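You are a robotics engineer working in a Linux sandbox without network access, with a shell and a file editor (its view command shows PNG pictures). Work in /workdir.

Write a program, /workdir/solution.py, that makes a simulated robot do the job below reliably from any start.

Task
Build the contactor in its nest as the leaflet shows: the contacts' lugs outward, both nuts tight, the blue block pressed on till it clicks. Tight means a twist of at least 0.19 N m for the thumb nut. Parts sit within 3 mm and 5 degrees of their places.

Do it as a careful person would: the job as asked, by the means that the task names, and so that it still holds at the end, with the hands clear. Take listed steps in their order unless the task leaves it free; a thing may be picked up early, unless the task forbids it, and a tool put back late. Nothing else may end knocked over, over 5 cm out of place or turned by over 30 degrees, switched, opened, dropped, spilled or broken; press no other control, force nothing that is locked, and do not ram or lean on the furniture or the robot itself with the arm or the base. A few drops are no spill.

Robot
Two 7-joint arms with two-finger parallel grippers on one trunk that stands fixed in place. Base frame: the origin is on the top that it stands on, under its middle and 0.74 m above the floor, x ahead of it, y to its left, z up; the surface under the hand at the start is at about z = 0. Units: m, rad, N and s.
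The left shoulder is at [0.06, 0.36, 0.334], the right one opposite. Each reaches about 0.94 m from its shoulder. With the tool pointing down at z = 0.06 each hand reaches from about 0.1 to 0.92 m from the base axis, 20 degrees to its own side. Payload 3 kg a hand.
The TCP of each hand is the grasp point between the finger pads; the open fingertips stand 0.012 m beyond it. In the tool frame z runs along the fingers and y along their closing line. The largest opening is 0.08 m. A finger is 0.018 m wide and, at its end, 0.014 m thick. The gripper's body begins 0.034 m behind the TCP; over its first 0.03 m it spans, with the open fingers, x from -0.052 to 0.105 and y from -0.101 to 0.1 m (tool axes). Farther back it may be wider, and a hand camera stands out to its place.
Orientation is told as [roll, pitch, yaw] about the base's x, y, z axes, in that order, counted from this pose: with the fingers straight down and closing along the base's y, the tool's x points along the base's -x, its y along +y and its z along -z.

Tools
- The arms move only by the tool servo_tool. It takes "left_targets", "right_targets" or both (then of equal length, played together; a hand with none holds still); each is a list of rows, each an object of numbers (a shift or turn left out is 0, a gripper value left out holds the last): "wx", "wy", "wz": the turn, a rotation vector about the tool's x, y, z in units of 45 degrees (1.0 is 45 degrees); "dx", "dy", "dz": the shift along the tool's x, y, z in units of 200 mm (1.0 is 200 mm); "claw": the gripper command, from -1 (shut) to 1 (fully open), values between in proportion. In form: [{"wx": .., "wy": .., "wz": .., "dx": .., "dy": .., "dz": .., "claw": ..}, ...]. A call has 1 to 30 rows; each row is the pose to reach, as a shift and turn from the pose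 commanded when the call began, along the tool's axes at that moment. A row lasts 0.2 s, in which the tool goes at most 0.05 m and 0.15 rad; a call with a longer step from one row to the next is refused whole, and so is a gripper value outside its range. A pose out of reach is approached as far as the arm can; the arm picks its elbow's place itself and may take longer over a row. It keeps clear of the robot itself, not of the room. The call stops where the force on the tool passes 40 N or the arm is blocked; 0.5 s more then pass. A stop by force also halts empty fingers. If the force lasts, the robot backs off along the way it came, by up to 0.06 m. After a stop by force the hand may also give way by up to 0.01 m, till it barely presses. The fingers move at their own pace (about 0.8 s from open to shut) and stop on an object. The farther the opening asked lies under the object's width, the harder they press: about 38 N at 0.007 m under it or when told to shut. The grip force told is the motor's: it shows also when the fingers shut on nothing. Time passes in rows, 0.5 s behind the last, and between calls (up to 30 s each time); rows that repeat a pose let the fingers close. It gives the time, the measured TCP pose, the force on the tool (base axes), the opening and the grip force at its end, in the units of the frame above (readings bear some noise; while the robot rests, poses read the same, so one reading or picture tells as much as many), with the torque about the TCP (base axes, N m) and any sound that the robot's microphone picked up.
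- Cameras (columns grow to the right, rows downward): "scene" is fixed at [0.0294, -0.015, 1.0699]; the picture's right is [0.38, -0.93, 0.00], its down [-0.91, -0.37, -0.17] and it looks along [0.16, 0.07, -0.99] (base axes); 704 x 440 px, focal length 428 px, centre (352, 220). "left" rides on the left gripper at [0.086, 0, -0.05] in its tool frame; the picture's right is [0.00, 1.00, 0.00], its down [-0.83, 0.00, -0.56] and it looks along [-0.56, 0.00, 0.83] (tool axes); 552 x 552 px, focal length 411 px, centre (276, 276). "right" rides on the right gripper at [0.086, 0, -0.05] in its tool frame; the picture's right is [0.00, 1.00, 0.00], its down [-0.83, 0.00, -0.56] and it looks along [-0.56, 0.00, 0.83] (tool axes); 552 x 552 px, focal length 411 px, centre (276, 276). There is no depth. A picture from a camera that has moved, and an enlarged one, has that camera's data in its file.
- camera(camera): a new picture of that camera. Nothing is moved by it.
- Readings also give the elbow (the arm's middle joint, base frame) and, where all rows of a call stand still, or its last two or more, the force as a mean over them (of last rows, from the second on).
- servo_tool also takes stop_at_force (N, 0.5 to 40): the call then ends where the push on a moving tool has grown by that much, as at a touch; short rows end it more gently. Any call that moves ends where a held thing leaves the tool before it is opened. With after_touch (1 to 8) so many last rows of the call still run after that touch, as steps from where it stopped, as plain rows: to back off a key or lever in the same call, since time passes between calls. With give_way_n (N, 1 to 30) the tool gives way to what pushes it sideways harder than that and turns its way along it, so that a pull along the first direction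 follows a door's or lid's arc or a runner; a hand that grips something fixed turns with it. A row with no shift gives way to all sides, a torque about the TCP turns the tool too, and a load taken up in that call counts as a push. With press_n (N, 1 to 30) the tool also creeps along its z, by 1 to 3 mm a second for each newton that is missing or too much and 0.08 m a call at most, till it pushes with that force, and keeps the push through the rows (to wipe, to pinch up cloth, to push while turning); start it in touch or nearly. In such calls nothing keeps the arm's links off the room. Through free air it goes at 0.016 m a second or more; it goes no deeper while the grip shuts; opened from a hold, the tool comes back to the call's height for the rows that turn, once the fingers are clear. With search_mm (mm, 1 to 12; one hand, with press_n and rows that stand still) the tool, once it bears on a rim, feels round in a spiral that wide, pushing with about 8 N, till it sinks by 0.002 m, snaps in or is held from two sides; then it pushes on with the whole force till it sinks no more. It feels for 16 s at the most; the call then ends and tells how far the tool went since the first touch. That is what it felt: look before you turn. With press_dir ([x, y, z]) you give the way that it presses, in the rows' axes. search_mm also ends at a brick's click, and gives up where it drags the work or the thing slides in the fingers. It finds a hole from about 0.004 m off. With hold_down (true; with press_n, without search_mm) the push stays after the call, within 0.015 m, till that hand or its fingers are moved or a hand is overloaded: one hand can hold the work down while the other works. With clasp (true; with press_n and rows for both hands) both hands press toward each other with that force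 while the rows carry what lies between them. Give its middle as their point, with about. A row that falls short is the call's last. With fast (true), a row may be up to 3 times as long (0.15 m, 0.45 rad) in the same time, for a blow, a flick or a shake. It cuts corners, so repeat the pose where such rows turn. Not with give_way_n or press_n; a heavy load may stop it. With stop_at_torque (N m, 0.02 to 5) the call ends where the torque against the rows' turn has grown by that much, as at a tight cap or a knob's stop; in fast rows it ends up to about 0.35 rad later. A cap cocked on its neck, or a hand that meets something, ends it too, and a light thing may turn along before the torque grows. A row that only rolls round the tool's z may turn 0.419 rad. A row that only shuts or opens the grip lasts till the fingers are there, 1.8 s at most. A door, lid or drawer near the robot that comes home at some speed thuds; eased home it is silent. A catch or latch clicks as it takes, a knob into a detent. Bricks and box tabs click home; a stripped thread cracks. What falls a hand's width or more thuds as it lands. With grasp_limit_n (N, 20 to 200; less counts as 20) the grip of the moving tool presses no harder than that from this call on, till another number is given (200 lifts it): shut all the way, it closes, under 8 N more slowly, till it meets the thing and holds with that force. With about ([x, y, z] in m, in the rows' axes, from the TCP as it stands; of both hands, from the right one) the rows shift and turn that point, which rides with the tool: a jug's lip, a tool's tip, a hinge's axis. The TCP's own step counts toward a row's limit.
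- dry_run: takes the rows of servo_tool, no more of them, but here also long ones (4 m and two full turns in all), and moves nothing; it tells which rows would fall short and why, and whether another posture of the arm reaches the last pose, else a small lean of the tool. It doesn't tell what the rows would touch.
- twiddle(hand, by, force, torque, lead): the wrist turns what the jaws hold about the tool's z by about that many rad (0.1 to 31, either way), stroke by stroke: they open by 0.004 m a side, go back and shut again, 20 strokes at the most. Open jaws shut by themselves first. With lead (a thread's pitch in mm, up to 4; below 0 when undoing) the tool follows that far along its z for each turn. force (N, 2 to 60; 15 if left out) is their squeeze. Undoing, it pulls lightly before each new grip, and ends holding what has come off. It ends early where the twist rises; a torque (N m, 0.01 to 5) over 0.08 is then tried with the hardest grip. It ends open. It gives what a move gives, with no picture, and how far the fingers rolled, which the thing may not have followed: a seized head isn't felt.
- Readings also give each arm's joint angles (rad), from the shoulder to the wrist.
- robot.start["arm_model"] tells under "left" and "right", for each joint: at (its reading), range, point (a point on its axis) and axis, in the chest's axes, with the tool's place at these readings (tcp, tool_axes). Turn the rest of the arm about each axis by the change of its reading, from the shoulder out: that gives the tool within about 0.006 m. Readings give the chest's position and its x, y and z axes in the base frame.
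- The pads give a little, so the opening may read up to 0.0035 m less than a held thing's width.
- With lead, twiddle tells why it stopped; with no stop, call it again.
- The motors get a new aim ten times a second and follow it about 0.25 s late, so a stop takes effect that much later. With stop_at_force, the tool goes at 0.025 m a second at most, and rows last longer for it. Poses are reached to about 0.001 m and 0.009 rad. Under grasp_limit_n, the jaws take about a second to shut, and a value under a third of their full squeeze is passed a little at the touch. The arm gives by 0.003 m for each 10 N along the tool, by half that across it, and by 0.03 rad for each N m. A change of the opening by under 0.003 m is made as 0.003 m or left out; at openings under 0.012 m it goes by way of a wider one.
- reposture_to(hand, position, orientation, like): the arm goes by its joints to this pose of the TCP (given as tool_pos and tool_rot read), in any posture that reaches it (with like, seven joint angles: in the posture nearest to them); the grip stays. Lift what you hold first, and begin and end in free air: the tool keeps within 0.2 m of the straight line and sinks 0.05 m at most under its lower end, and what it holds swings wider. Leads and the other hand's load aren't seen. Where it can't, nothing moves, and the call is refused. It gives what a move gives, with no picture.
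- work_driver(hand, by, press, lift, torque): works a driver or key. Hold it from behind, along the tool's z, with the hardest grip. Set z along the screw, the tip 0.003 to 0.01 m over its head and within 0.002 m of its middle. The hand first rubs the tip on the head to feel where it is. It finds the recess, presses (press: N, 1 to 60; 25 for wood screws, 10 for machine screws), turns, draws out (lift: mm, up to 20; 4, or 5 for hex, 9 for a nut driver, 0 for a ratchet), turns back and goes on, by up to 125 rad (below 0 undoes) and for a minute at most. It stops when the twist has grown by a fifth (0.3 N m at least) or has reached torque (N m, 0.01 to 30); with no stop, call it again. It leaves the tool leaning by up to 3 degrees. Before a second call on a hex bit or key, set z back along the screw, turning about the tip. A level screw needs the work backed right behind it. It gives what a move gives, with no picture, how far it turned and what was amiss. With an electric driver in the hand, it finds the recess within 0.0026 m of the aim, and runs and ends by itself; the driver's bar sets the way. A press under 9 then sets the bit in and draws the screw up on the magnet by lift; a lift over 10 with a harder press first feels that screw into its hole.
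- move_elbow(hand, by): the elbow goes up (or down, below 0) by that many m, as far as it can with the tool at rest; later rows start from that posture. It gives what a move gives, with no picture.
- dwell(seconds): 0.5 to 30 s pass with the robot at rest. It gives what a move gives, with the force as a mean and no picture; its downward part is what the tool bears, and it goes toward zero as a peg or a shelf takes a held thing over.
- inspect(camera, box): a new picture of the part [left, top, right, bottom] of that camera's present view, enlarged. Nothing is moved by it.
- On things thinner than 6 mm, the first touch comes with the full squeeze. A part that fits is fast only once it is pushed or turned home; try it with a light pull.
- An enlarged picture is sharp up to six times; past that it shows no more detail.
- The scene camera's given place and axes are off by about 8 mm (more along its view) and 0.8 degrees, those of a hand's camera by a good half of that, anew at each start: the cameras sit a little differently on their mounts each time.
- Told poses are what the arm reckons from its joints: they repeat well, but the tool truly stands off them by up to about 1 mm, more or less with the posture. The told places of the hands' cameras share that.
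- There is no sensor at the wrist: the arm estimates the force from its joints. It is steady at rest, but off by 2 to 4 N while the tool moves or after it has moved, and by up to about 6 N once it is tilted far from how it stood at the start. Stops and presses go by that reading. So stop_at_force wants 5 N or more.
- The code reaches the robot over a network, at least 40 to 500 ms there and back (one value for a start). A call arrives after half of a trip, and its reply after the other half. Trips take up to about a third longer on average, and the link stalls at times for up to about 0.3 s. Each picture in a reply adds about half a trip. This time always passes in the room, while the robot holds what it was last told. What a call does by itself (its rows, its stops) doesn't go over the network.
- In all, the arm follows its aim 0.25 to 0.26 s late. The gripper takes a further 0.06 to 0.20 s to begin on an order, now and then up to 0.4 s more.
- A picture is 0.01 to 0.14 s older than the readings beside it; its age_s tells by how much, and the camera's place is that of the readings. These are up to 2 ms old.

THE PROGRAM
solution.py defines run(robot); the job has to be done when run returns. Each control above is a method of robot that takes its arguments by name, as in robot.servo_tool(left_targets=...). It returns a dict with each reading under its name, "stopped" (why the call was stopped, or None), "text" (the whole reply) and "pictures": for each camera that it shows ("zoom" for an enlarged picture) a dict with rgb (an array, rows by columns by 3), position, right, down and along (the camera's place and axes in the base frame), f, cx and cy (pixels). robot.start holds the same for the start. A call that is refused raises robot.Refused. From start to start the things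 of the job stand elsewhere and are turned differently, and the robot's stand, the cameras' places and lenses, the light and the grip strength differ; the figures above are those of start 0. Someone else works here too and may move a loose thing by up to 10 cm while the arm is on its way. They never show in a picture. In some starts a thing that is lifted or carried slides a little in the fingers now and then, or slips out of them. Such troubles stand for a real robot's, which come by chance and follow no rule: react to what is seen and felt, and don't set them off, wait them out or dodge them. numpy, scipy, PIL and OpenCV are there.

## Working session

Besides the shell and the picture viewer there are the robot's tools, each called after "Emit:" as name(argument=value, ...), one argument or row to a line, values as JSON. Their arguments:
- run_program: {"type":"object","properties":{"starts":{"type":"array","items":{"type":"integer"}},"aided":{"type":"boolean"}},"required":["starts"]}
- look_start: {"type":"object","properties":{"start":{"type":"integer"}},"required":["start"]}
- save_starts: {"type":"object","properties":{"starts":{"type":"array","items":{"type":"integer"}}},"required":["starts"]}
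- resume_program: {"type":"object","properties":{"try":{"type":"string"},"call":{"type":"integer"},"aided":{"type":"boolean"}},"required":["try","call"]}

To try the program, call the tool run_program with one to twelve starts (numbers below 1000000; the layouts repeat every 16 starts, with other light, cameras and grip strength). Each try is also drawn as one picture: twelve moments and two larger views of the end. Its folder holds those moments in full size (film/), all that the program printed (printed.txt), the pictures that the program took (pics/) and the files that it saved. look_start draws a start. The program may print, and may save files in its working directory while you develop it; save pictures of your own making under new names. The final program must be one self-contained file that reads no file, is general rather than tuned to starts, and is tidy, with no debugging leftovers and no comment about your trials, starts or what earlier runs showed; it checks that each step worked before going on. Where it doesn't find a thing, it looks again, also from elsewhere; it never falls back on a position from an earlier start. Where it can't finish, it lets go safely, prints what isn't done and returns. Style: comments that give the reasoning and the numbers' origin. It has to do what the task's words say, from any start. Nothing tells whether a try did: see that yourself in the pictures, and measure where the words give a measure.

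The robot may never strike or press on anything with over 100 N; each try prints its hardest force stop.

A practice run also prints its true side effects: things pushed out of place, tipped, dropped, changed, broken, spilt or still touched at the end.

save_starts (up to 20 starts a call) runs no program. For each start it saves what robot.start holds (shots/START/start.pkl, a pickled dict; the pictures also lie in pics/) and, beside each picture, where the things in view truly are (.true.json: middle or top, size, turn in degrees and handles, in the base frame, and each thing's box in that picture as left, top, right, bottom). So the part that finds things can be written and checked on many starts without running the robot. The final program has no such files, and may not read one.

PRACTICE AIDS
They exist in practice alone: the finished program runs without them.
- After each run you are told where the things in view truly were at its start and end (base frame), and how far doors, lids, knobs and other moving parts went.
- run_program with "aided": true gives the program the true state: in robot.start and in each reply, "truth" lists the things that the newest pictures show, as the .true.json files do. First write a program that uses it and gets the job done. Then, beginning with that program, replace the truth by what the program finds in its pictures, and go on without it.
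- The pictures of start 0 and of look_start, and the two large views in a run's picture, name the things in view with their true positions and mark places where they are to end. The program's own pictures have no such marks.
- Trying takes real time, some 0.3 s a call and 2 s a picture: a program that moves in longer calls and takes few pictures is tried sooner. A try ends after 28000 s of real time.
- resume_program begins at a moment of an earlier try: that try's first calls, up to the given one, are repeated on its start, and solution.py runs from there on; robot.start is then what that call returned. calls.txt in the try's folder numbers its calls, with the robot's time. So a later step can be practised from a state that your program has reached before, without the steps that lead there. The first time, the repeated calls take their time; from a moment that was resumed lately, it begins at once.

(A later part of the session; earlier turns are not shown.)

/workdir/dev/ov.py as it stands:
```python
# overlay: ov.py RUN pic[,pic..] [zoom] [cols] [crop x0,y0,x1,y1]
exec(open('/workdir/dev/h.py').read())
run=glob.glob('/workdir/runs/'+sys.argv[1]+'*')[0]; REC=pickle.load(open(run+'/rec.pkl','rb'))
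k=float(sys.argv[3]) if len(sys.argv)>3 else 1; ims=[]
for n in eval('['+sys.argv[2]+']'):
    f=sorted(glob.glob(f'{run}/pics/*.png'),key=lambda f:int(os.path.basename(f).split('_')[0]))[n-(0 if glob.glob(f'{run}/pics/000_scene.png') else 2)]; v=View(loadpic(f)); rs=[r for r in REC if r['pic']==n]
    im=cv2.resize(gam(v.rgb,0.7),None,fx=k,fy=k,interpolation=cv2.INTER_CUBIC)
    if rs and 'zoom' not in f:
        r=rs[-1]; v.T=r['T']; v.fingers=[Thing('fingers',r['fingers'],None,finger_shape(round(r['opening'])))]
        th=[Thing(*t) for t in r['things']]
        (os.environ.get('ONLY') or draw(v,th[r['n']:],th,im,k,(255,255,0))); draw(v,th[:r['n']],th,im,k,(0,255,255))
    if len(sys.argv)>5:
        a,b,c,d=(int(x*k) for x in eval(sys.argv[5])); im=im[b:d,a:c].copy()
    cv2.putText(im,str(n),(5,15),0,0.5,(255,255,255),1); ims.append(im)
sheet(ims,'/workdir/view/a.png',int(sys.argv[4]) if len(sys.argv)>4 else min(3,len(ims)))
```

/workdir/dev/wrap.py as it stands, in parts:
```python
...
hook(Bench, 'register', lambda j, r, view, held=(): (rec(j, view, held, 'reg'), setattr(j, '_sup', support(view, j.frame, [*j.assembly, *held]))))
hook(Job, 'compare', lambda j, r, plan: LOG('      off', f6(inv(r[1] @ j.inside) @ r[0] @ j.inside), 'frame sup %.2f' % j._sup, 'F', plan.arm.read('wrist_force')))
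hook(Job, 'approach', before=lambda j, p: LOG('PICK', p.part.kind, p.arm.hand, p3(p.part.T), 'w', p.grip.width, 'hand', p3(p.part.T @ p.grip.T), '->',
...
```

```bash
cd /workdir && cat src/30_vision.py src/40_finding.py
```

```text
# ---------------------------------------------------------- fitting models

class Thing:
    """A model at a pose.  An imprint tells for each edge point how far beside it (pixels),
    and how clearly, an earlier picture from the same side showed its edge."""

    def __init__(self, kind, T, imprint=None, shape=None):
        self.kind, self.T, self.imprint, self.shape = kind, T, imprint, shape or SHAPES[kind]

    def corners(self):
        return carry(self.T, np.vstack(self.shape.hulls))

    def top(self):
        return self.corners()[:, 2].max()

    def rest(self):
        return int(np.argmax([rest.T[2, :3] @ self.T[2, :3] for rest in rests(self.kind)]))

    def freedom(self, slide, rise, spin):
        """The spread of its pose as it lies on the mat: it may slide and spin, but hardly rise or tilt."""
        up = abs(self.T[2, :3])
        spin *= bool(PERIODS[self.kind] or up[2] < 0.9)
        return spread(*(slide + (rise - slide) * up), *(spin * up))


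class View:
    """A picture, the camera's pose as told, and (T) its pose as best known."""

    def __init__(self, picture, mount=np.eye(4)):
        axes = np.array([picture["right"], picture["down"], picture["along"]]).T
        self.told = pose(picture["position"], Rotation.from_matrix(axes).as_matrix())
        self.T = self.told @ mount
        self.rgb, self.f = picture["rgb"], picture["f"]
        self.centre = np.array([picture["cx"], picture["cy"]]) - 0.5
        self.size = np.array(self.rgb.shape[1::-1])
        self.fingers = []
        # The root lifts the edges of the black frame; the blur calms the grain.
        self.image = cv2.GaussianBlur(np.sqrt(self.rgb.astype(np.float32) / 255), (0, 0), 0.9)

    @cached_property
    def tint(self):
        rgb = cv2.GaussianBlur(self.rgb.astype(np.float32), (0, 0), 1) + 6
        return np.log(rgb[..., ::2] / rgb[..., 1:2])

    @cached_property
    def grain(self):
        """The edges' directions, as doubled angles, so that it does not matter which side is the brighter."""
        dx, dy = (cv2.Sobel(self.image, cv2.CV_32F, *order, scale=0.25) for order in ((1, 0), (0, 1)))
        field = np.dstack([(dx * dx - dy * dy).sum(2), (2 * dx * dy).sum(2)])
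        return field / ((dx * dx + dy * dy).sum(2, keepdims=True) + 0.04 ** 2)

    @cached_property
    def solid(self):
        """1 where the picture does not show the mat.  Shade and glare pale its green, but keep the hue."""
        green = (self.tint[..., 0] < -0.12) & (abs(self.tint[..., 1] + 0.05) < 0.2)
        mat = np.median(self.tint[green], 0) if green.any() else np.array([-0.25, -0.05])
        depth, hue = self.tint @ mat / (mat @ mat), self.tint @ (mat[1], -mat[0]) / norm(mat)
        odd = np.float32(np.hypot((depth - 1) / 0.55, hue / 0.14))
        # A strong colour bleeds onto the mat beside it: there the outline is taken at half its strength.
        bled = (odd < 0.45 * cv2.dilate(odd, disc(3))) & (cv2.erode(odd, disc(3)) < 1)
        mask = np.uint8((odd > 1) & ~bled)
        # Bores, and the spring's inside, count as part of the thing round them.
        mask = cv2.morphologyEx(mask, cv2.MORPH_CLOSE, np.ones((3, 3), np.uint8))
        for outline in cv2.findContours(mask, cv2.RETR_LIST, cv2.CHAIN_APPROX_SIMPLE)[0]:
            if cv2.contourArea(outline) < (0.035 * self.scale(self.ground(outline.mean((0, 1))))) ** 2:
                cv2.drawContours(mask, [outline], 0, 1, cv2.FILLED)
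        return mask

    def project(self, points):
        local = carry(inv(self.T), points)
        return local[..., :2] / np.maximum(local[..., 2:], 1e-3) * self.f + self.centre

    def inside(self, pixels, border=0):
        return ((pixels >= border) & (pixels <= self.size - 1 - border)).all(-1)

    def ground(self, pixels, height=0.0):
        """Where the rays through these pixels meet a level plane."""
        local = (np.asarray(pixels, float) - self.centre) / self.f
        rays = np.concatenate([local, np.ones_like(local[..., :1])], -1) @ self.T[:3, :3].T
        return self.T[:3, 3] + rays * (height - self.T[2, 3]) / np.minimum(rays[..., 2:], -1e-3)

    def scale(self, point):
        """Pixels per metre at that point."""
        return self.f / norm(point - self.T[:3, 3])

    def visible(self, thing, others):
        """The numbers of the thing's edge points that nothing hides."""
        eye = self.T[:3, 3]
        points = carry(thing.T, thing.shape.outline(carry(inv(thing.T), eye)))
        keep = np.flatnonzero(self.inside(self.project(points), 4) & (thing.imprint is None or thing.imprint[:, 1] > 0.7))
        for other in dict.fromkeys([thing, *self.fingers, *others]):
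            back = inv(other.T)
            keep = keep[~other.shape.hides(carry(back, points[keep]), carry(back, eye))]
        return keep

    def measure(self, thing, keep, reach):
        """Edge points in the model's frame, their pixels and normals, and what seek finds within reach (mm)."""
        points = thing.shape.outline(carry(inv(thing.T), self.T[:3, 3]))[keep]
        pixels = self.project(carry(thing.T, points))
        along = unit(self.project(carry(thing.T, points + 1e-4 * thing.shape.tangents[keep])) - pixels)
        normals = np.c_[-along[:, 1], along[:, 0]]
        beside = 0 if thing.imprint is None else thing.imprint[keep, :1]
        reach = max(2.0, reach * MM * self.scale(carry(thing.T, thing.shape.middle)))
        return points, pixels, normals, *self.seek(pixels + beside * normals, normals, reach)

    def seek(self, pixels, normals, reach):
        """Looks along each normal for a colour step: gives its offset and its clearness (0 to 1)."""
        steps = np.arange(-int(reach) - 2, int(reach) + 3)
        lines = pixels[:, None] + steps[:, None] * normals[:, None]
        along = np.c_[normals[:, 1], -normals[:, 0]][:, None]
        colours = sum(cv2.remap(self.image, (lines + k * along).astype(np.float32), None, cv2.INTER_LINEAR,
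                                borderMode=cv2.BORDER_REPLICATE) for k in (-3, -1, 1, 3)) / 4
        slope = norm(colours[:, 2:] - colours[:, :-2], axis=2)
        before, peak, after, steps = slope[:, :-2], slope[:, 1:-1], slope[:, 2:], steps[2:-2]
        # Near steps are preferred to strong ones, as a part shows many parallel edges.
        merit = ((peak >= before) & (peak > after)) * peak / (peak + 0.06) * np.exp(-(steps / (0.85 * reach)) ** 2)
        best = np.arange(len(pixels)), merit.argmax(1)
        before, peak, after = before[best], peak[best], after[best]
        fraction = np.clip(0.5 * (before - after) / np.minimum(before - 2 * peak + after, -1e-9), -0.5, 0.5)
        return steps[best[1]] + fraction, (merit[best] > 0) * np.clip((peak - 0.012) / 0.03, 0, 1)


def fit(views, things, others=(), reaches=(2, 1.2, 0.7, 0.5), view_spread=None, mount_spread=None):
    """Moves things, and cameras too, till the models' edges lie on the pictures' edges.

    things maps each thing to how far it may be from where it is thought to be (None: it is known).
    With view_spread each camera pose is corrected, with mount_spread all of them alike as well.
    reaches are the widths of the search, in mm, round by round.  others only hide edges.
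    Gives the mount's correction.
    """
    movers = list(things) + list(views)
    spreads = list(things.values()) + [view_spread] * len(views) + [mount_spread]
    prior = np.concatenate([np.full(6, 1e-8) if s is None else np.maximum(s, 1e-8) for s in spreads]) ** -2
    first = [mover.T for mover in movers]
    state = np.zeros(len(prior))
    for number, reach in enumerate(reaches):
        if number % 3 == 0:
            shown = {(view, thing): view.visible(thing, [*things, *others]) for view in views for thing in things}
        rows, misses, weights, softness = [], [], [], []
        for (view, thing), keep in shown.items():
            if len(keep) == 0:
                continue
            points, pixels, normals, offsets, clearness = view.measure(thing, keep, reach)
            scale = view.scale(carry(thing.T, points.mean(0)))
            # An edge in the picture spans a plane with the camera; the point has to lie in it.
            planes = unit(np.c_[normals, -(((pixels - view.centre) * normals).sum(1) + offsets) / view.f])
            relative = inv(view.T) @ thing.T
            seen, own = carry(relative, points), planes @ relative[:3, :3]
            row = np.zeros((len(keep), len(movers) + 1, 6))
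            row[:, movers.index(thing)] = np.c_[own, np.cross(points, own)]
            row[:, movers.index(view)] = row[:, -1] = -np.c_[planes, np.cross(seen, planes)]
            rows.append(row.reshape(len(keep), -1))
            misses.append((planes * seen).sum(1))
            # Bevels blur an edge by about 0.3 mm, and no edge is better than a pixel.
            weights.append(clearness / max(0.3 * MM, 1 / scale) ** 2)
            softness.append(np.full(len(keep), max(0.35 * reach * MM, 0.7 / scale)))
        if not rows:
            break
        rows, misses, weights, softness = (np.concatenate(v) for v in (rows, misses, weights, softness))
        step = np.zeros(len(state))
        for _ in range(5):
            robust = weights / (1 + ((misses + rows @ step) / softness) ** 2)
            step = -np.linalg.solve(rows.T @ (robust[:, None] * rows) + np.diag(prior),
                                    rows.T @ (robust * misses) + prior * state)
        state += step
        for i, mover in enumerate(movers):
            mount = twist(state[-6:]) if mover in views else np.eye(4)
            mover.T = first[i] @ mount @ twist(state[6 * i:6 * i + 6])
    return twist(state[-6:])


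def support(view, thing, others=()):
    """The share of a thing's visible edges that the picture bears out."""
    keep = view.visible(thing, others)
    if len(keep) < 12:
        return 0.0
    *_, offsets, clearness = view.measure(thing, keep, 0.7)
    near = max(1.0, 0.35 * MM * view.scale(carry(thing.T, thing.shape.middle))) if thing.imprint is None else 0.7
    return float(np.mean(clearness * (abs(offsets) < near)))


def imprint_of(view, thing, others):
    keep, imprint = view.visible(thing, others), np.zeros((len(thing.shape.points), 2))
    if len(keep):
        *_, offsets, clearness = view.measure(thing, keep, 0.7)
        imprint[keep] = np.c_[offsets, clearness * (abs(offsets) < 2)]
    return imprint


def scan(view, thing, poses, others, blur):
    """Rates many poses of a thing at once, by how well edges in the picture run along the model's."""
    keep = view.visible(thing, others)
    if len(keep) == 0:
        return np.zeros(len(poses))
    keep = keep[::max(1, len(keep) // 400)]
    field = cv2.GaussianBlur(view.grain, (0, 0), max(0.7, blur * MM * view.scale(thing.T[:3, 3])))
    poses = inv(view.T) @ np.array(poses)
    points = thing.shape.outline(carry(inv(thing.T), view.T[:3, 3]))[keep]
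    ends = [(points + k * thing.shape.tangents[keep]) @ poses[:, :3, :3].transpose(0, 2, 1) + poses[:, None, :3, 3]
            for k in (0, 1e-4)]
    pixels, ahead = (e[..., :2] / e[..., 2:] * view.f + view.centre for e in ends)
    along = unit(ahead - pixels)
    found = cv2.remap(field, pixels.astype(np.float32), None, cv2.INTER_LINEAR)
    return (found[..., 0] * (along[..., 1] ** 2 - along[..., 0] ** 2)
            - found[..., 1] * 2 * along[..., 0] * along[..., 1]).mean(1)


def best_fit(view, thing, poses, freedom, others, blur, count=5):
    """Fits a thing from where it is and from the most promising of many poses; gives the best support and pose.

    One fit alone may latch on to the wrong one of several parallel edges.  blur is half the poses' spacing, in mm.
    """
    rated = []
    for T in [thing.T, *poses[np.argsort(-scan(view, thing, poses, others, blur))[:count]]]:
        trial = Thing(thing.kind, T, thing.imprint)
        fit([view], {trial: freedom}, others, np.array([2, 1.4, 1, 0.7, 0.5, 0.4]) * blur)
        rated.append((support(view, trial, others), trial.T))
    return max(rated, key=rating_of)


# ---------------------------------------------------------- finding things

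def rating_of(pair):
    return pair[0]


def fill(canvas, outlines, value=1):
    for pixels in outlines:
        corners = np.round(np.clip(pixels, -2e4, 2e4) * 16).astype(np.int32)
        cv2.fillConvexPoly(canvas, cv2.convexHull(corners), value, shift=4)
    return canvas


def disc(radius):
    return cv2.getStructuringElement(cv2.MORPH_ELLIPSE, (2 * radius + 1, 2 * radius + 1))


def silhouette(view, things):
    hulls = (carry(thing.T, hull) for thing in things for hull in thing.shape.hulls)
    ahead = [hull for hull in hulls if carry(inv(view.T), hull)[:, 2].max() > 0]
    return fill(np.zeros(view.solid.shape, np.uint8), [view.project(hull) for hull in ahead])


def stencil(outlines, rim):
    """A silhouette and the band round it, and where their picture begins."""
    everything = np.vstack(outlines)
    corner = np.floor(everything.min(0)).astype(int) - rim - 1
    size = np.ceil(everything.max(0)).astype(int) + rim + 2 - corner
    inner = fill(np.zeros(size[::-1], np.uint8), [pixels - corner for pixels in outlines])
    cv2.drawContours(inner, cv2.findContours(inner, cv2.RETR_EXTERNAL, cv2.CHAIN_APPROX_SIMPLE)[0], -1, 1, cv2.FILLED)
    return inner, cv2.dilate(inner, disc(rim)) - inner, corner


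def best_match(signs, inner, band):
    match = cv2.matchTemplate(signs, np.float32(inner / inner.sum() - band / band.sum()) / 2, cv2.TM_CCORR)
    _, score, _, place = cv2.minMaxLoc(match)
    return score, np.array(place)


def window(image, corner, size):
    """A cut-out that may reach over the picture's border, where it is zero."""
    return cv2.warpAffine(image, np.c_[np.eye(2), -corner], tuple(int(n) for n in size), flags=cv2.INTER_NEAREST)


def evidence(view, known):
    """+1 where something unknown stands, -1 on bare mat, 0 where known things are in the way."""
    signs = 2 * view.solid.astype(np.float32) - 1
    signs[(cv2.dilate(silhouette(view, [*known, *view.fingers]), disc(3)) > 0) & (signs > 0)] = 0
    return signs


def likeness(view, thing, signs):
    """How well a thing fills its silhouette, how bare the mat is round it, and how true its colour is."""
    outlines = [view.project(carry(thing.T, hull)) for hull in thing.shape.hulls]
    if not view.inside(np.vstack(outlines)).any():
        return 0.0, 0.0, 0.0
    inner, band, corner = stencil(outlines, max(2, int(4 * MM * view.scale(thing.T[:3, 3]))))
    cut, tint = (window(image, corner, inner.shape[::-1]) for image in (signs, view.tint))
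    mine = (inner > 0) & (cut > 0)
    if not mine.any():
        return cut[inner > 0].mean(), 0.0, 0.0
    # Glare washes a colour out, so the strong colours get the wider tolerance.
    wanted = np.array(TINTS[thing.kind])
    miss = norm(np.median(tint[mine], 0) - wanted) / (0.3 + 0.8 * norm(wanted))
    return cut[inner > 0].mean(), -cut[band > 0].mean(), np.exp(-miss ** 4)


def guesses(view, signs, blob, kind, rest):
    """The poses of a thing, lying on the mat like rest, whose silhouettes match a blob best."""
    shape = SHAPES[kind]
    middle = carry(rest, shape.middle)
    pixel, area = blob.mean(0), len(blob)
    spot = view.ground(pixel, middle[2])
    shrink = min(1.0, 45 / area ** 0.5)
    small = cv2.resize(signs, None, fx=shrink, fy=shrink, interpolation=cv2.INTER_AREA)
    play = int(np.ptp(blob, axis=0).max() * shrink * 0.4) + 2
    period = PERIODS[kind] if abs(rest[2, 2]) > 0.95 else 360
    yaws, found = np.arange(0, max(period, 1), 7.5) * DEG, []
    for yaw in yaws:
        T = flat(*spot, yaw) @ pose(-middle) @ rest
        outlines = [(view.project(carry(T, hull)) + 0.5) * shrink - 0.5 for hull in shape.hulls]
        if not 0.12 < cv2.contourArea(cv2.convexHull(np.vstack(outlines).astype(np.float32))) / area / shrink ** 2 < 3:
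            found.append((-1, T))
            continue
        inner, band, corner = stencil(outlines, 3)
        cut = window(small, corner - play, np.array(inner.shape[::-1]) + 2 * play)
        score, place = best_match(cut, inner, band)
        found.append((score, pose(view.ground(pixel + (place - play) / shrink, middle[2]) - spot) @ T))
    scores = np.array([score for score, _ in found])
    peaks = (scores >= np.roll(scores, 1)) & (scores >= np.roll(scores, -1)) & (scores > max(0.55, scores.max() - 0.1))
    return [found[i][1] for i in np.argsort(-scores) if peaks[i]][:4]


def settle(view, thing, others, play=2):
    """Fits a thing that lies on the mat, within play steps of 1.5 mm; it may turn, but hardly rise or tilt."""
    blur, freedom = max(0.75, 0.8 / (MM * view.scale(thing.T[:3, 3]))), thing.freedom(3, 0.1, 5)
    steps, place = span(play, 2 * blur), pose(thing.T[:3, 3])
    poses = place @ lattice(steps, steps, 0, 0, 0, span(freedom[3:].any(), 3)) @ inv(place) @ thing.T
    sureness, thing.T = best_fit(view, thing, poses, freedom, others, blur, play - 1)
    return sureness


def rate(view, thing, signs, others):
    """Fits a thing that lies on the mat.  Gives its rating by silhouette, colour and edges, and its merit.

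    The rating favours a face with few edges; the merit counts the edges that are borne out, against those that are not.
    """
    sureness = settle(view, thing, others)
    filled, bare, colour = likeness(view, thing, signs)
    outline = (filled + bare) / 2 * colour
    merit = outline ** 2 * (sureness - 0.35) * len(view.visible(thing, others)) * (0.8 if thing.rest() else 1)
    return outline * sureness ** 0.5, merit


def find(view, kinds, known, fallen=()):
    """The things of these kinds that a picture shows beside the known ones, each with its rating.

    Kinds named in fallen may lie any way up.
    """
    signs, found = evidence(view, known), []
    count, labels = cv2.connectedComponents(cv2.morphologyEx(np.uint8(signs > 0), cv2.MORPH_OPEN, disc(2)))
    choice = [(kind, rest.T) for kind in kinds for rest in rests(kind)[:None if kind in fallen else 1]]
    for label in range(1, count):
        for _ in range(3):      # things that overlap in the picture make one blob
            blob = np.argwhere((labels == label) & (signs > 0))[:, ::-1]
            if len(blob) < 100:
                break
            scale = MM * view.scale(view.ground(blob.mean(0)))
            things = [Thing(kind, T) for kind, rest in choice if scale > 0.6 and 150 < len(blob) / scale ** 2 < 70000
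                      for T in guesses(view, signs, blob, kind, rest)]
            rated = [(*rate(view, thing, signs, known), thing) for thing in things if likeness(view, thing, signs)[2] > 0.3]
            rating, merit, best = max(rated, key=rating_of, default=(0, 0, None))
            if rating < 0.3:
                break
            rivals = [(more, thing) for less, more, thing in rated
                      if less > 0.8 * rating and thing.kind == best.kind and thing.rest() != best.rest()]
            found.append((rating, max([(merit, best), *rivals], key=rating_of)[1]))
            signs = evidence(view, [*known, *(thing for _, thing in found)])
    return found


def follow(view, part, others):
    """Follows a held part by its imprint, as the camera rides with the fingers.  Gives the support.

    Between the pads a part can slide and swing about the closing line, and turn a little about the hand's axis.
    """
    hand = view.fingers[0].T
    inside, pads = inv(hand) @ part.T, hand @ flat(z=-8 * MM)
    freedom = np.kron(np.eye(2), abs(inside[:3, :3].T)) @ spread(2, 0.6, 2, 0.6, 2, 1.4)
    freedom[5] *= bool(PERIODS[part.kind])
    fit([view], {part: 0.15 * freedom}, others, (0.7, 0.5, 0.3, 0.2))
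    sureness, trial = support(view, part, others), Thing(part.kind, part.T, part.imprint)
    if sureness < 0.55:     # of a part that slid, only the edges along the slide stay put
        # A wider search would offer the edges of like parts beneath.
        for count, stride in ((3, 1.4), (3, 0.5)):
            slips = lattice(span(count, stride), 0, span(count, stride), 0, span(4, 2 * stride), span(2, 2 * stride))
            best, trial.T = best_fit(view, trial, pads @ slips @ inv(pads) @ trial.T, freedom, others, stride / 2, 10)
        if best > sureness + 0.15:
            sureness, part.T = best, trial.T
    return sureness


def sighted(view, thing, others=()):
    """Where a big thing shows in a picture whose camera may be up to 18 mm off; gives the support too."""
    poses = view.T @ lattice(span(9, 2), span(9, 2), span(1, 10), 0, 0, 0) @ inv(view.T) @ thing.T
    return best_fit(view, thing, poses, spread(4, 4, 4, 0.5, 0.5, 1), others, 1.3)


def calibrated(views, stand):
    """Corrects views of the stand, and its pose; gives the camera mount's correction and the poorest view's support."""
    corners = np.array(list(itertools.product(*zip(stand.shape.low, stand.shape.high))))
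    sightings = [(view, view.project(carry(T, corners))) for view in views for sure, T in [sighted(view, stand)] if sure > 0.4]
    if len(sightings) < 2:
        return np.eye(4), 0.0
    # The mounts are told to be off by some 5 mm (more along the view) and half a degree; each pose, by under 1 mm.
    mount_spread, stand_spread = spread(5, 5, 8, 0.5, 0.5, 0.5), spread(10, 10, 0, 0, 0, 3)

    def misses(values):
        mount, T = twist(values[:6] * mount_spread), stand.T @ twist(values[6:] * stand_spread)
        return np.concatenate([values] + [(view.project(carry(view.T @ inv(view.T @ mount) @ T, corners)) - pixels).ravel() / 2
                                          for view, pixels in sightings])

    values = least_squares(misses, np.zeros(12), loss="soft_l1").x
    mount, stand.T = twist(values[:6] * mount_spread), stand.T @ twist(values[6:] * stand_spread)
    for view in views:
        view.T = view.T @ mount
    mount = mount @ fit(views, {stand: stand_spread}, (), (2, 1.5, 1.2, 1, 0.7, 0.5),
                        spread(0.4, 0.4, 0.4, 0.04, 0.04, 0.04), mount_spread)
    return mount, min(support(view, stand) for view in views)


def find_leaflet(views):
    """The leaflet faces the robot, and its foot is a patch of the mat that no view shows bare."""
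    cell, first = 3 * MM, np.array([0.3, -0.8])
    x, y = np.meshgrid(first[0] + cell * np.arange(220), first[1] + cell * np.arange(534))
    seen = np.array([cv2.remap(evidence(view, []), np.float32(view.project(np.dstack([x, y, 0 * x]))), None,
                               cv2.INTER_NEAREST) for view in views])
    signs = np.where(seen.min(0) < 0, -1, seen.max(0))
    found = []
    for yaw in np.arange(60, 121, 2) * DEG:
        inner, band, corner = stencil([carry(flat(yaw=yaw), SHAPES["leaflet"].hulls[0])[:, :2] / cell], 5)
        score, place = best_match(signs, inner, band)
        found.append((score, flat(*(first + (place - corner) * cell), 0, yaw)))
    score, T = max(found, key=rating_of)
    return Thing("leaflet", T) if score > 0.25 else None
```

```bash
cd /workdir && awk '$1>480' runs/024_start14/dev.log | grep -v "checkpoint" | sed 's/\[servo_tool stopped: stopped in row \([0-9]*\) ([a-z]* hand): the force on the tool changed.*/[touch \1]/; s/  */ /g; s/frame sup//' | awk '/PICK bridge/{f=1} f' | grep -v " held " | cut -c1-130 | head -90; grep -n "class Shape" -A52 src/20_models.py; grep -n "def bridge_model" -A12 src/20_models.py;  grep -n "def carrier_model" -A10 src/20_models.py
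```

```text
 508 PICK bridge right (120,100,0) 0d w 45.8 hand (120,100,17) 0d -> (-0,0,83) 180d drop 0.001 rest 0 0
 516 took 0.1 -0.4 0.0 -0.1 -0.1 0.1 z 0.1 sup 0.95 open 45.4 pic 156
 521 off -0.4 -3.5 27.0 0.1 0.0 1.3  0.74 F [1.3, -1.3, 1.3]
 523 off -0.8 0.7 18.5 -0.1 -0.1 -0.6  0.65 F [1.5, -1.4, 1.2]
 525 off -0.1 -0.1 13.8 -0.1 0.0 -0.2  0.72 F [1.1, -1.4, 1.4]
 526 [touch 9]
 527 off -0.9 0.1 6.6 -0.1 0.1 -0.2  0.74 F [-0.9, 0.4, 2.7]
 529 off -0.1 0.3 13.6 -0.1 0.1 -0.2  0.68 F [1.2, 1.8, 0.5]
 530 [touch 8]
 531 off -1.0 0.3 6.6 -0.0 0.1 -0.2  0.73 F [1.8, 1.9, 4.4]
 533 off 0.2 -0.3 13.4 -0.0 0.1 -0.2  0.74 F [0.8, 0.5, 0.5]
 535 off 1.1 0.1 14.6 -0.1 0.1 -0.2  0.72 F [-0.9, 0.7, 0.1]
 536 [touch 5]
 537 off 1.0 0.2 10.5 -0.0 0.1 -0.2  0.74 F [-0.3, 0.2, 3.4]
 539 off 0.9 0.2 13.3 -0.1 0.1 -0.2  0.74 F [-2.9, 0.9, -1.7]
 541 off -1.2 0.4 14.3 -0.1 0.1 -0.4  0.69 F [0.2, 0.7, 0.7]
 542 [touch 9]
 543 off -2.2 0.5 6.3 0.2 0.3 -0.2  0.77 F [-0.5, -0.3, 2.9]
 544 >> Setback: the bridge stops 6 mm over its seat
 544 RECOVER at (301,102,113) -91d gripping True
 551 [touch 5]
 556 PICK bridge right (140,140,0) -60d w 45.8 hand (140,140,17) -60d -> (0,0,83) 180d drop 0.001 rest 0 0
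 563 took -1.0 -0.5 0.3 0.1 -0.1 0.5 z 0.1 sup 0.94 open 45.4 pic 172
 568 off -1.4 -1.9 26.0 -0.0 0.0 1.4  0.72 F [-0.4, -0.9, 3.5]
 570 off -0.4 -0.4 19.1 -0.0 0.1 0.0  0.71 F [-0.4, 2.0, 3.0]
 572 off -0.5 -0.2 14.0 0.0 0.2 0.0  0.76 F [-2.5, -0.4, 2.1]
 573 [touch 8]
 574 off -1.4 -0.1 6.4 0.1 0.3 0.0  0.80 F [1.1, 0.5, 4.8]
 576 off -0.5 0.2 13.4 0.0 0.3 0.1  0.74 F [-0.3, 0.9, 0.2]
 577 [touch 8]
 578 off -1.1 0.2 6.6 0.3 -0.1 0.0  0.73 F [1.4, 1.0, 2.8]
 580 off -0.9 -0.5 13.6 0.3 -0.2 0.1  0.71 F [-0.2, 0.2, -0.3]
 582 off 0.9 0.3 13.5 -0.2 -0.4 0.1  0.72 F [-0.2, 0.4, 0.5]
 583 [touch 4]
 584 off 1.3 0.8 10.5 -0.3 0.1 -0.1  0.74 F [0.2, -1.4, 2.2]
 586 off 1.3 0.8 13.4 -0.4 0.2 -0.1  0.70 F [-0.9, 0.0, 1.7]
 588 off -0.7 0.0 15.2 0.3 -0.1 -0.1  0.76 F [-0.7, -1.0, 0.5]
 589 [touch 8]
 590 off -1.5 0.0 6.5 -0.1 -0.3 -0.1  0.76 F [1.2, -0.5, 3.8]
 591 >> Setback: the bridge stops 6 mm over its seat
 591 RECOVER at (301,101,113) -91d gripping True
 603 PICK bridge right (300,280,-0) -60d w 45.8 hand (300,280,17) -60d -> (0,0,83) 180d drop 0.001 rest 0 0
 610 took -0.3 2.0 0.2 -0.1 -0.1 -0.6 z 0.0 sup 0.83 open 45.4 pic 188
 615 off 0.8 -1.2 25.1 0.2 -0.4 -0.2  0.66 F [-0.6, 0.5, 1.5]
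 617 off -0.4 -0.4 18.9 0.5 0.3 -0.2  0.72 F [-2.2, -0.5, 2.4]
 619 off -0.3 0.5 14.2 -0.0 -0.3 -0.1  0.73 F [-1.5, 0.8, 3.0]
 620 [touch 9]
 621 off -1.6 2.1 6.8 0.1 0.3 -0.3  0.76 F [1.1, 1.6, 4.2]
 623 off -0.4 1.4 13.5 0.0 0.3 -0.3  0.78 F [-0.4, 1.5, -0.1]
 625 off -0.7 0.7 14.4 -0.3 -0.4 0.4  0.78 F [-0.3, 0.5, 0.4]
 627 off -0.3 -0.1 14.1 -0.0 0.3 -0.2  0.80 F [0.9, 0.7, 2.3]
 628 [touch 4]
 629 off 0.1 -0.1 10.6 0.0 0.4 -0.2  0.79 F [0.5, 0.1, 4.4]
 631 off 0.2 -0.3 13.8 0.0 0.3 -0.2  0.79 F [-0.6, 1.3, 2.0]
 633 off 1.0 0.1 13.7 0.2 -0.1 -0.2  0.77 F [0.4, 0.8, 2.8]
 634 [touch 6]
 635 off 0.8 0.5 10.5 0.4 0.0 -0.3  0.76 F [0.8, 2.5, 1.6]
 637 off 1.2 -0.3 13.6 0.4 0.0 -0.3  0.74 F [0.8, 1.6, -0.2]
 639 off -0.7 -0.5 13.5 -0.0 -0.2 0.1  0.73 F [0.9, -2.5, 1.5]
 640 [touch 5]
 641 off -1.0 0.3 10.5 -0.0 -0.1 0.1  0.74 F [-0.4, 0.2, 3.9]
 642 >> Setback: the bridge stops 11 mm over its seat
 642 RECOVER at (298,101,114) -89d gripping True
 653 PICK bridge right (386,-56,-0) 19d w 15.8 hand (386,-56,17) -71d -> (0,-0,83) -0d drop 0.0045000000000000005 rest 0 0
 660 took -0.9 -0.6 0.1 0.3 -0.1 -0.5 z 0.1 sup 0.76 open 15.1 pic 206
 664 off -0.7 3.2 26.7 0.1 -0.0 0.2  0.83 F [-0.9, 1.1, 1.9]
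 666 off 0.6 0.2 18.6 0.2 -0.0 0.1  0.88 F [1.1, 0.5, 2.5]
 668 off -0.4 -0.3 14.0 0.1 0.0 0.2  0.87 F [-0.3, -0.2, 3.0]
 669 [touch 6]
 670 off 0.1 0.0 7.1 0.2 0.1 0.4  0.94 F [-0.6, 0.8, 1.9]
 672 off -0.8 -0.2 13.9 0.2 0.0 0.2  0.89 F [-0.1, 0.0, -0.4]
 674 off 0.1 0.3 13.8 0.2 0.1 0.3  0.89 F [1.5, -2.2, 1.5]
 675 [touch 6]
 676 off 0.4 0.2 7.2 0.2 0.0 -0.1  0.94 F [0.4, 1.0, 3.5]
 678 off 0.1 0.3 13.7 0.3 0.1 -0.2  0.92 F [0.1, 1.9, 1.0]
 680 off 0.4 -0.6 13.5 -0.4 0.3 -0.2  0.93 F [-1.1, -1.3, 1.8]
 681 [touch 5]
 682 off 0.0 -1.4 11.0 -0.2 -0.2 -0.3  0.90 F [0.9, -1.3, 4.5]
 684 off -0.3 -0.3 13.9 -0.1 -0.1 -0.2  0.91 F [0.3, 0.6, 0.4]
 686 off -0.3 -0.3 13.8 -0.1 -0.1 -0.2  0.91 F [0.3, 0.6, 0.4]
 688 off 0.2 1.0 13.6 -0.1 -0.1 -0.3  0.89 F [1.6, -0.1, 0.3]
 689 [touch 6]
 690 off 0.3 1.0 6.9 -0.1 -0.1 0.3  0.94 F [1.5, 1.7, 3.3]
 691 >> Setback: the bridge stops 7 mm over its seat
 691 RECOVER at (300,101,114) 0d gripping True
 698 [touch 5]
 702 PICK bridge right (299,279,-0) -59d w 45.8 hand (299,279,17) -59d -> (0,0,83) 180d drop 0.001 rest 0 0
 709 took -0.2 -0.5 -0.7 0.1 -0.1 -0.1 z 0.0 sup 0.76 open 45.4 pic 224
 714 off -0.1 -2.6 26.3 0.1 -0.4 0.8  0.76 F [-0.5, -0.6, 3.4]
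 716 off -0.0 0.9 18.9 0.4 0.0 -0.6  0.73 F [0.9, 0.5, 3.6]
52:class Shape:
53-    """A model, with points strewn along all of its edges."""
54-
55-    def __init__(self, pieces, spacing=1.5):
56-        bodies = [p for p in pieces if "planes" in p]
57-        most = max(len(p["planes"]) for p in bodies)
58-        self.planes = np.array([np.resize(p["planes"], (most, 4)) for p in bodies])
59-        self.hulls = [p["corners"] for p in bodies]
60-        self.low, self.high = np.vstack(self.hulls).min(0), np.vstack(self.hulls).max(0)
61-        self.middle = (self.low + self.high) / 2
62-
63-        def strew(a, b, radius=0.0):
64-            count = max(1, int(norm(b - a) / (spacing * MM)))
65-            points = a + np.outer((np.arange(count) + 0.5) / count, b - a)
66-            return np.c_[points, np.tile(np.r_[unit(b - a), radius], (count, 1))]
67-
68-        marks = [strew(a, b, s * radius) for p in pieces for a, b, radius in p.get("wires", ())
69-                 for s in (BOTH if radius else (1,))]
70-        for a, b in (edge for p in pieces for edge in p.get("edges", ())):
71-            # Where pieces join flush there is no edge: two or all four of the
72-            # quarters round the line are then filled.
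73-            line = strew(a, b)
74-            u = unit(np.cross(b - a, (1, 0, 0) if abs(line[0, 5]) > 0.7 else (0, 0, 1)))
75-            v = np.cross(line[0, 3:6], u)
76-            filled = sum(self.holds(line[:, :3] + 0.25 * MM * (i * u + j * v)) for i in BOTH for j in BOTH)
77-            marks.append(line[(filled < 2) | (filled == 3)])
78-        marks = np.vstack(marks)
79-        self.points, self.tangents, self.radii = marks[:, :3], marks[:, 3:6], marks[:, 6:]
80-
81-    def holds(self, points):
82-        return ((self.planes[..., :3] @ points.T - self.planes[..., 3:]).max(1) < 0).any(0).astype(int)
83-
84-    def near(self, point, margin):
85-        return bool(((point > self.low - margin) & (point < self.high + margin)).all())
86-
87-    def outline(self, eye):
88-        return self.points + self.radii * unit(np.cross(self.tangents, self.points - eye))
89-
90-    def hides(self, points, eye):
91-        """Which points have this body between them and the eye (shrunk a little, to spare its own edges)."""
92-        rays = unit(points - eye)
93-        near = norm(np.cross(rays, self.middle - eye), axis=1) < norm(self.high - self.low) / 2
94-        gap = self.planes[..., 3:] - 0.15 * MM - self.planes[..., :3] @ points[near].T
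95-        rate = self.planes[..., :3] @ (eye - points[near]).T
96-        cut = gap / np.where(abs(rate) < 1e-12, 1e-12, rate)
97-        enter = np.where(rate <= -1e-12, cut, 0).max(1)
98-        leave = np.where(rate > -1e-12, cut, 1).min(1)
99-        hidden = np.zeros(len(points), bool)
100-        hidden[near] = (enter < leave).any(0)
101-        return hidden
102-
103-
104-# All sizes below were measured in hand-camera pictures taken from several sides.
159:def bridge_model():
160-    return ([box(s * 5.5, 0, 4.8, 45.8, 0, 2.9) for s in BOTH] + [box(0, s * 15.3, 6.2, 15.2, 0, 2.9) for s in BOTH]
161-            + [box(s * 7.03, 0, 1.74, 45.8, 2.9, 10.9) for s in BOTH])
162-
163-
164-def chute_model():
165-    pieces = [box(0, 0, 132, 49.9, 26.2, 31.9), box(0, 0, 22, 12, 31.9, 38.5)]
166-    for s in BOTH:
167-        pieces += [box(s * 56.55, 0, 18.9, 49.9, 0, 26.2), box(s * 15, 0, 2.9, 49.8, 7, 26.2),
168-                   hoop(s * 58, 0, 6.4, 31.9)]
169-    return pieces
170-
171-
137:def carrier_model():
138-    pieces = [box(0, 0, 81.8, 19.6, 0, 7), box(0, 0, 100, 19.9, 7, 12.2)]
139-    for x in (-30, 0, 30):
140-        pieces += [box(x, 0, 13.8, 17.8, 12.2, 28.4), box(x, 0, 5, 13.9, 28.4, 37.5),
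141-                   box(x, 0, 5, 13.9, 37.5, 39.9, (3.1, 12))]
142-    return pieces
143-
144-
145-def rail_model():
146-    pieces = [box(0, 0, 131.9, 25.9, 0, 9.9)]
147-    for s in BOTH:
```

```bash
cd /workdir && grep "SITS contact\|PICK contact" runs/024_start14/dev.log | cut -c1-140; sed -n 147,158p src/20_models.py; grep -n " 52[0-9] .*held\| 66[0-9] .*held\| 670 .*held" runs/024_start14/dev.log; python3 dev/ov.py 024_start14 "159,160,209,210" 3 2 "(130,200,430,460)"
```

```text
  61 PICK contact left (401,139,0) 60d w 20.8 hand (415,131,16) 150d tilt 15 -> MAT (240,-140,0) 60d drop None rest 0 0
 321 PICK contact right (383,-131,-0) 40d w 2.9 hand (394,-143,24) -140d -> (0,-30,76) 0d drop 0.001 rest 0 0
 341    SITS contact -3.3 -0.9 3.5 0.9 -0.2 -0.3 sup 0.75 pic 98
 344    SITS contact -0.5 -0.6 -0.0 0.6 -0.3 -0.8 sup 0.86 pic 99
 345 PICK contact right (315,-121,0) -117d w 2.9 hand (300,-114,24) -117d -> (0,30,76) 180d drop 0.001 rest 0 0
 365    SITS contact 1.4 0.6 0.8 0.2 1.0 -0.7 sup 0.77 pic 106
 370 PICK contact left (241,-138,-0) 60d w 2.9 hand (256,-146,24) 60d -> (-30,-30,76) -0d drop 0.001 rest 0 0
 391    SITS contact 0.8 -1.0 0.9 -0.2 0.2 0.5 sup 0.87 pic 113
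 392 PICK contact left (355,-282,0) 66d w 2.9 hand (370,-288,24) 66d -> (30,-30,76) -0d drop 0.001 rest 0 0
 430    SITS contact 0.3 -0.2 0.2 0.1 -0.1 0.8 sup 0.84 pic 129
 431 PICK contact left (369,251,0) -83d w 2.9 hand (352,249,24) 97d -> (-30,30,76) 180d drop 0.001 rest 0 0
 455    SITS contact 0.1 0.4 0.4 -0.1 -0.8 1.0 sup 0.90 pic 138
 456 PICK contact left (270,-258,0) 0d w 2.9 hand (270,-275,24) -180d -> (30,30,76) 180d drop 0.001 rest 0 0
 479    SITS contact -1.0 -0.7 1.3 -0.2 0.1 -0.4 sup 0.85 pic 146
    for s in BOTH:
        pieces += [hoop(s * 58, 0, 6.1, 9.9), box(s * 15, 0, 6.3, 25.6, 9.9, 13.9),
                   box(s * 43.1, 0, 2.5, 25.6, 9.9, 13.9)]
    return pieces + [piece for x in (-30, 0, 30) for piece in pin(x, 0, 9.9, 22)]


def contact_model():
    """The origin is in the bore; the lug stands at -y, the silver pad lies at +y."""
    return [box(0, -1, 20.8, 33.9, 0, 2.9), box(0, -16.5, 20.8, 2.9, 2.9, 18.9),
            hoop(0, 0, 6.4, 2.9), hoop(0, 10, 8, 3.2)]


239: 521    held -0.1 -0.4 -0.2 -0.2 -0.1 0.0 sup 0.93 open 45.4 pic 157
241: 523    held -0.3 -0.4 -0.3 -0.2 -0.1 -0.0 sup 0.96 open 45.4 pic 158
243: 525    held -0.2 -0.3 -0.3 -0.2 0.0 -0.0 sup 0.98 open 45.4 pic 159
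246: 527    held -0.1 -0.4 -0.2 -0.1 0.1 -0.0 sup 0.94 open 45.4 pic 160
248: 529    held -0.1 -0.4 -0.2 -0.1 0.1 -0.0 sup 0.95 open 45.4 pic 161
346: 664    held -0.6 -0.6 0.3 0.2 0.1 -0.4 sup 0.69 open 15.1 pic 207
348: 666    held -0.6 -0.6 0.4 0.2 0.2 -0.5 sup 0.69 open 15.1 pic 208
350: 668    held -0.5 -0.6 0.4 0.2 0.2 -0.6 sup 0.67 open 15.1 pic 209
353: 670    held -0.5 -0.6 0.4 0.2 0.2 -0.5 sup 0.64 open 15.1 pic 210
```

View /workdir/view/a.png

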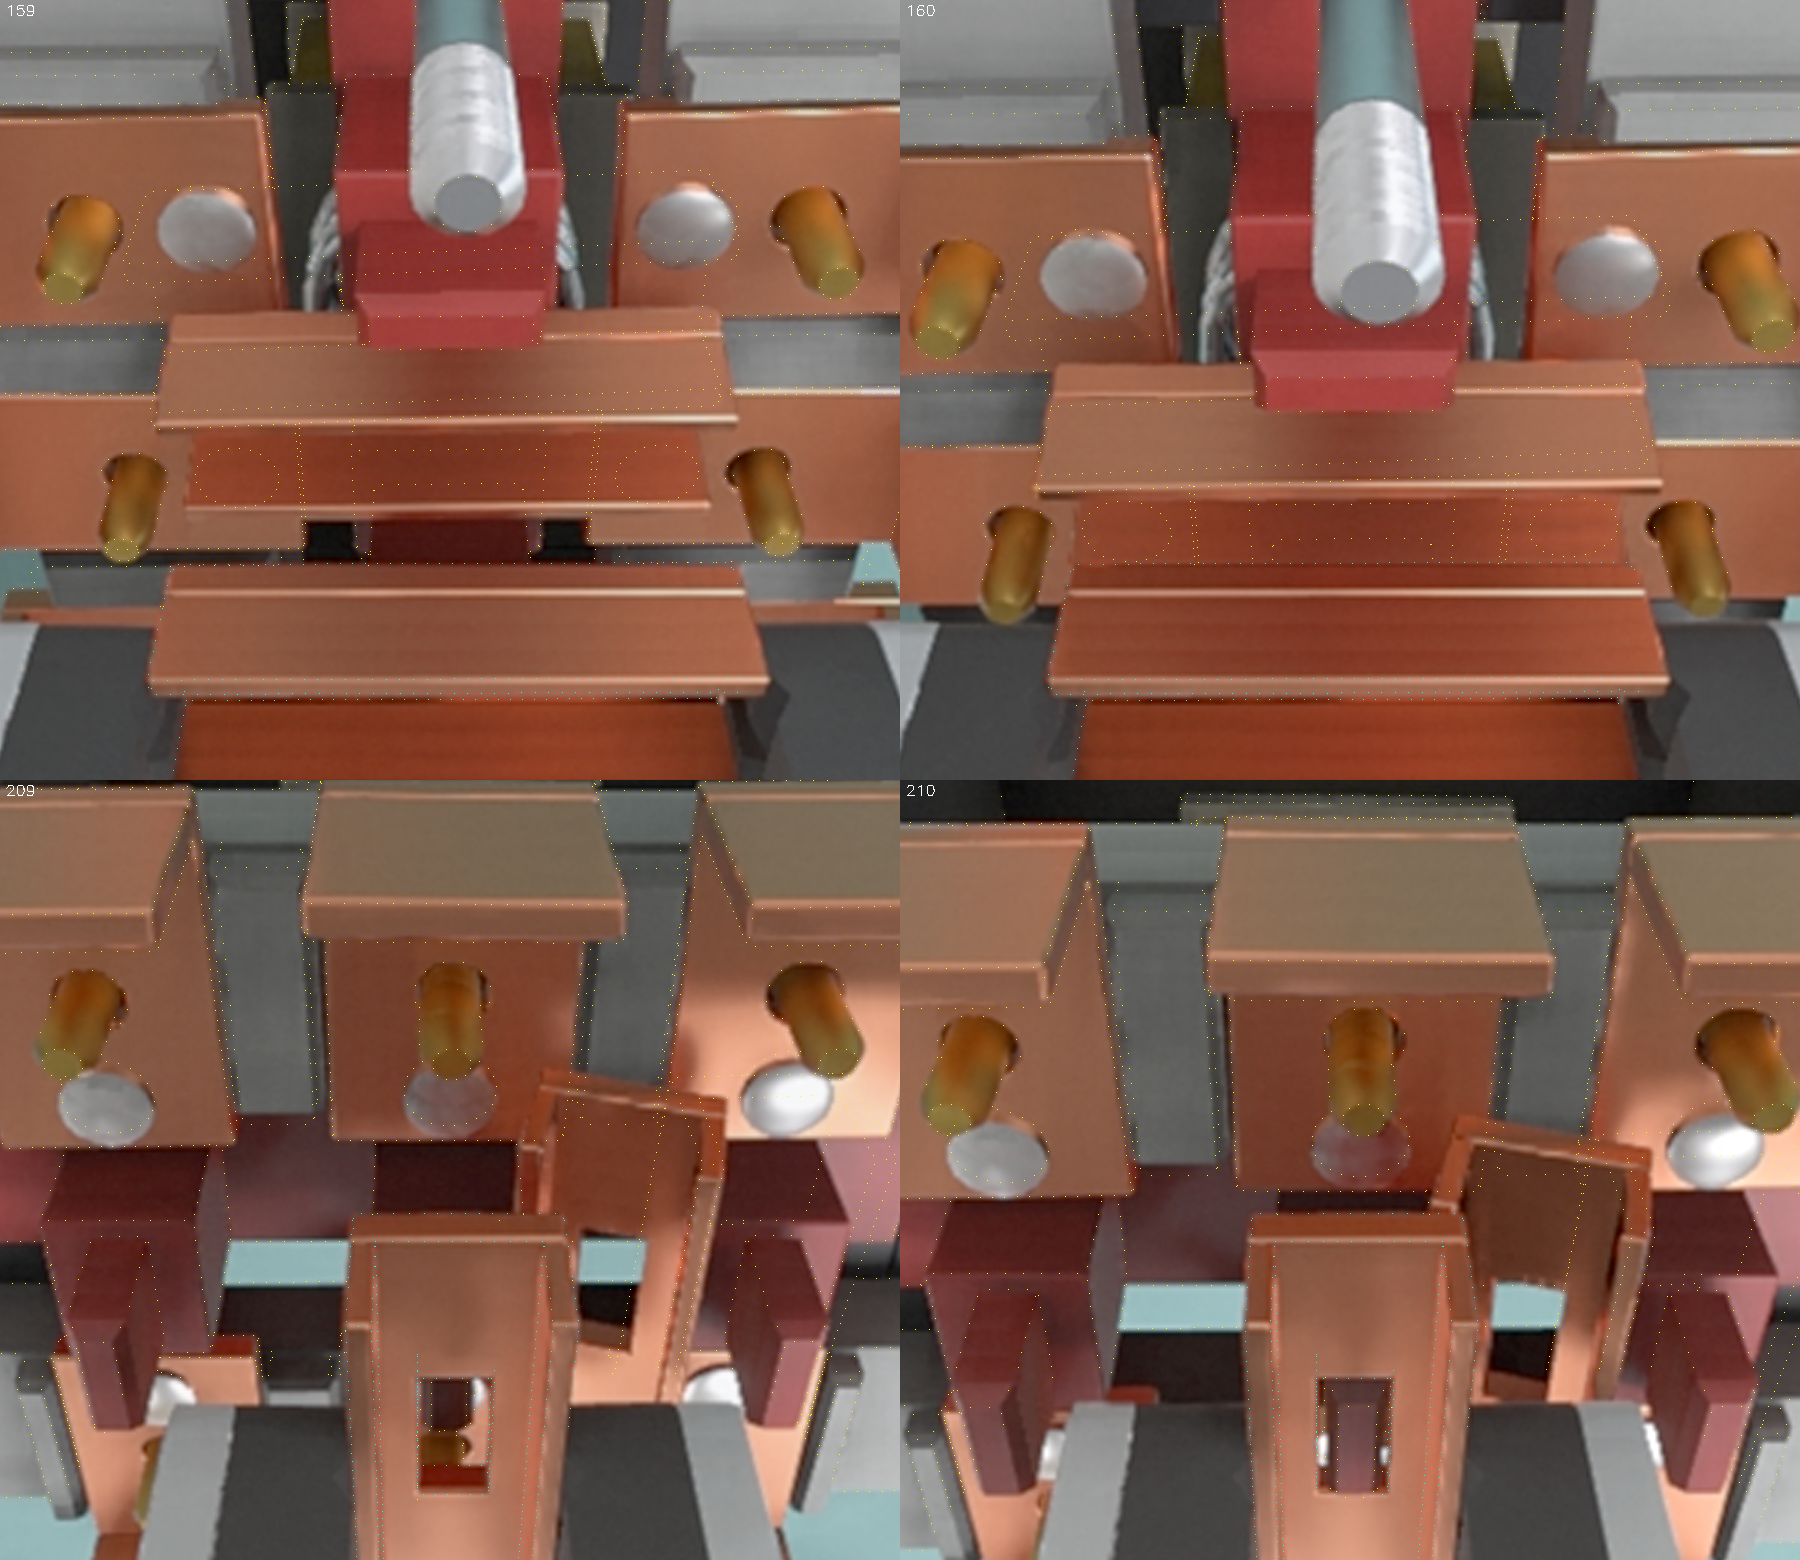

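```bash
cd /workdir && awk '$1>=479 && $1<=510' runs/024_start14/dev.log | sed 's/\[servo_tool stopped: stopped in row \([0-9]*\) ([a-z]* hand): the force on the tool changed.*/[touch \1]/; s/  */ /g; s/frame sup//' | cut -c1-200; python3 dev/ov.py 024_start14 "148,149,150,151,152,153" 2 3 "(130,200,430,552)"
```

```text
 479 SITS contact -1.0 -0.7 1.3 -0.2 0.1 -0.4 sup 0.85 pic 146
 479 checkpoint cpu 84
 480 PICK bridge left (117,14,-0) 161d w 45.8 hand (117,14,17) -19d -> (-30,-0,83) 180d drop 0.001 rest 0 0
 487 took -1.4 0.5 0.9 0.1 0.3 0.1 z 0.3 sup 0.96 open 45.4 pic 148
 492 held -1.6 0.5 0.8 0.1 0.3 0.1 sup 0.89 open 45.4 pic 149
 492 off 1.3 -1.4 25.4 0.1 -0.1 0.0  0.60 F [-0.3, 0.0, 0.3]
 494 held -1.7 0.4 0.7 0.1 0.3 0.1 sup 0.89 open 45.4 pic 150
 494 off 0.5 -0.9 19.2 0.1 -0.1 -0.0  0.64 F [0.0, 1.3, 1.8]
 496 held -1.6 0.4 0.7 0.1 0.4 0.1 sup 0.87 open 45.4 pic 151
 496 off 0.1 0.0 14.5 0.2 -0.2 0.1  0.58 F [-1.5, -2.4, 2.9]
 498 held -1.5 0.4 0.7 0.1 0.4 0.2 sup 0.79 open 45.4 pic 152
 498 off -0.3 -0.4 0.5 0.2 -0.2 -0.3  0.51 F [-0.3, -1.5, 1.9]
 501 SITS bridge -3.1 0.7 -1.0 0.5 2.0 0.9 sup 0.40 pic 153
 504 SITS bridge -2.8 2.4 -2.7 2.2 3.6 1.2 sup 0.56 pic 154
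 504 checkpoint cpu 88
 508 PICK bridge right (120,100,0) 0d w 45.8 hand (120,100,17) 0d -> (-0,0,83) 180d drop 0.001 rest 0 0
```

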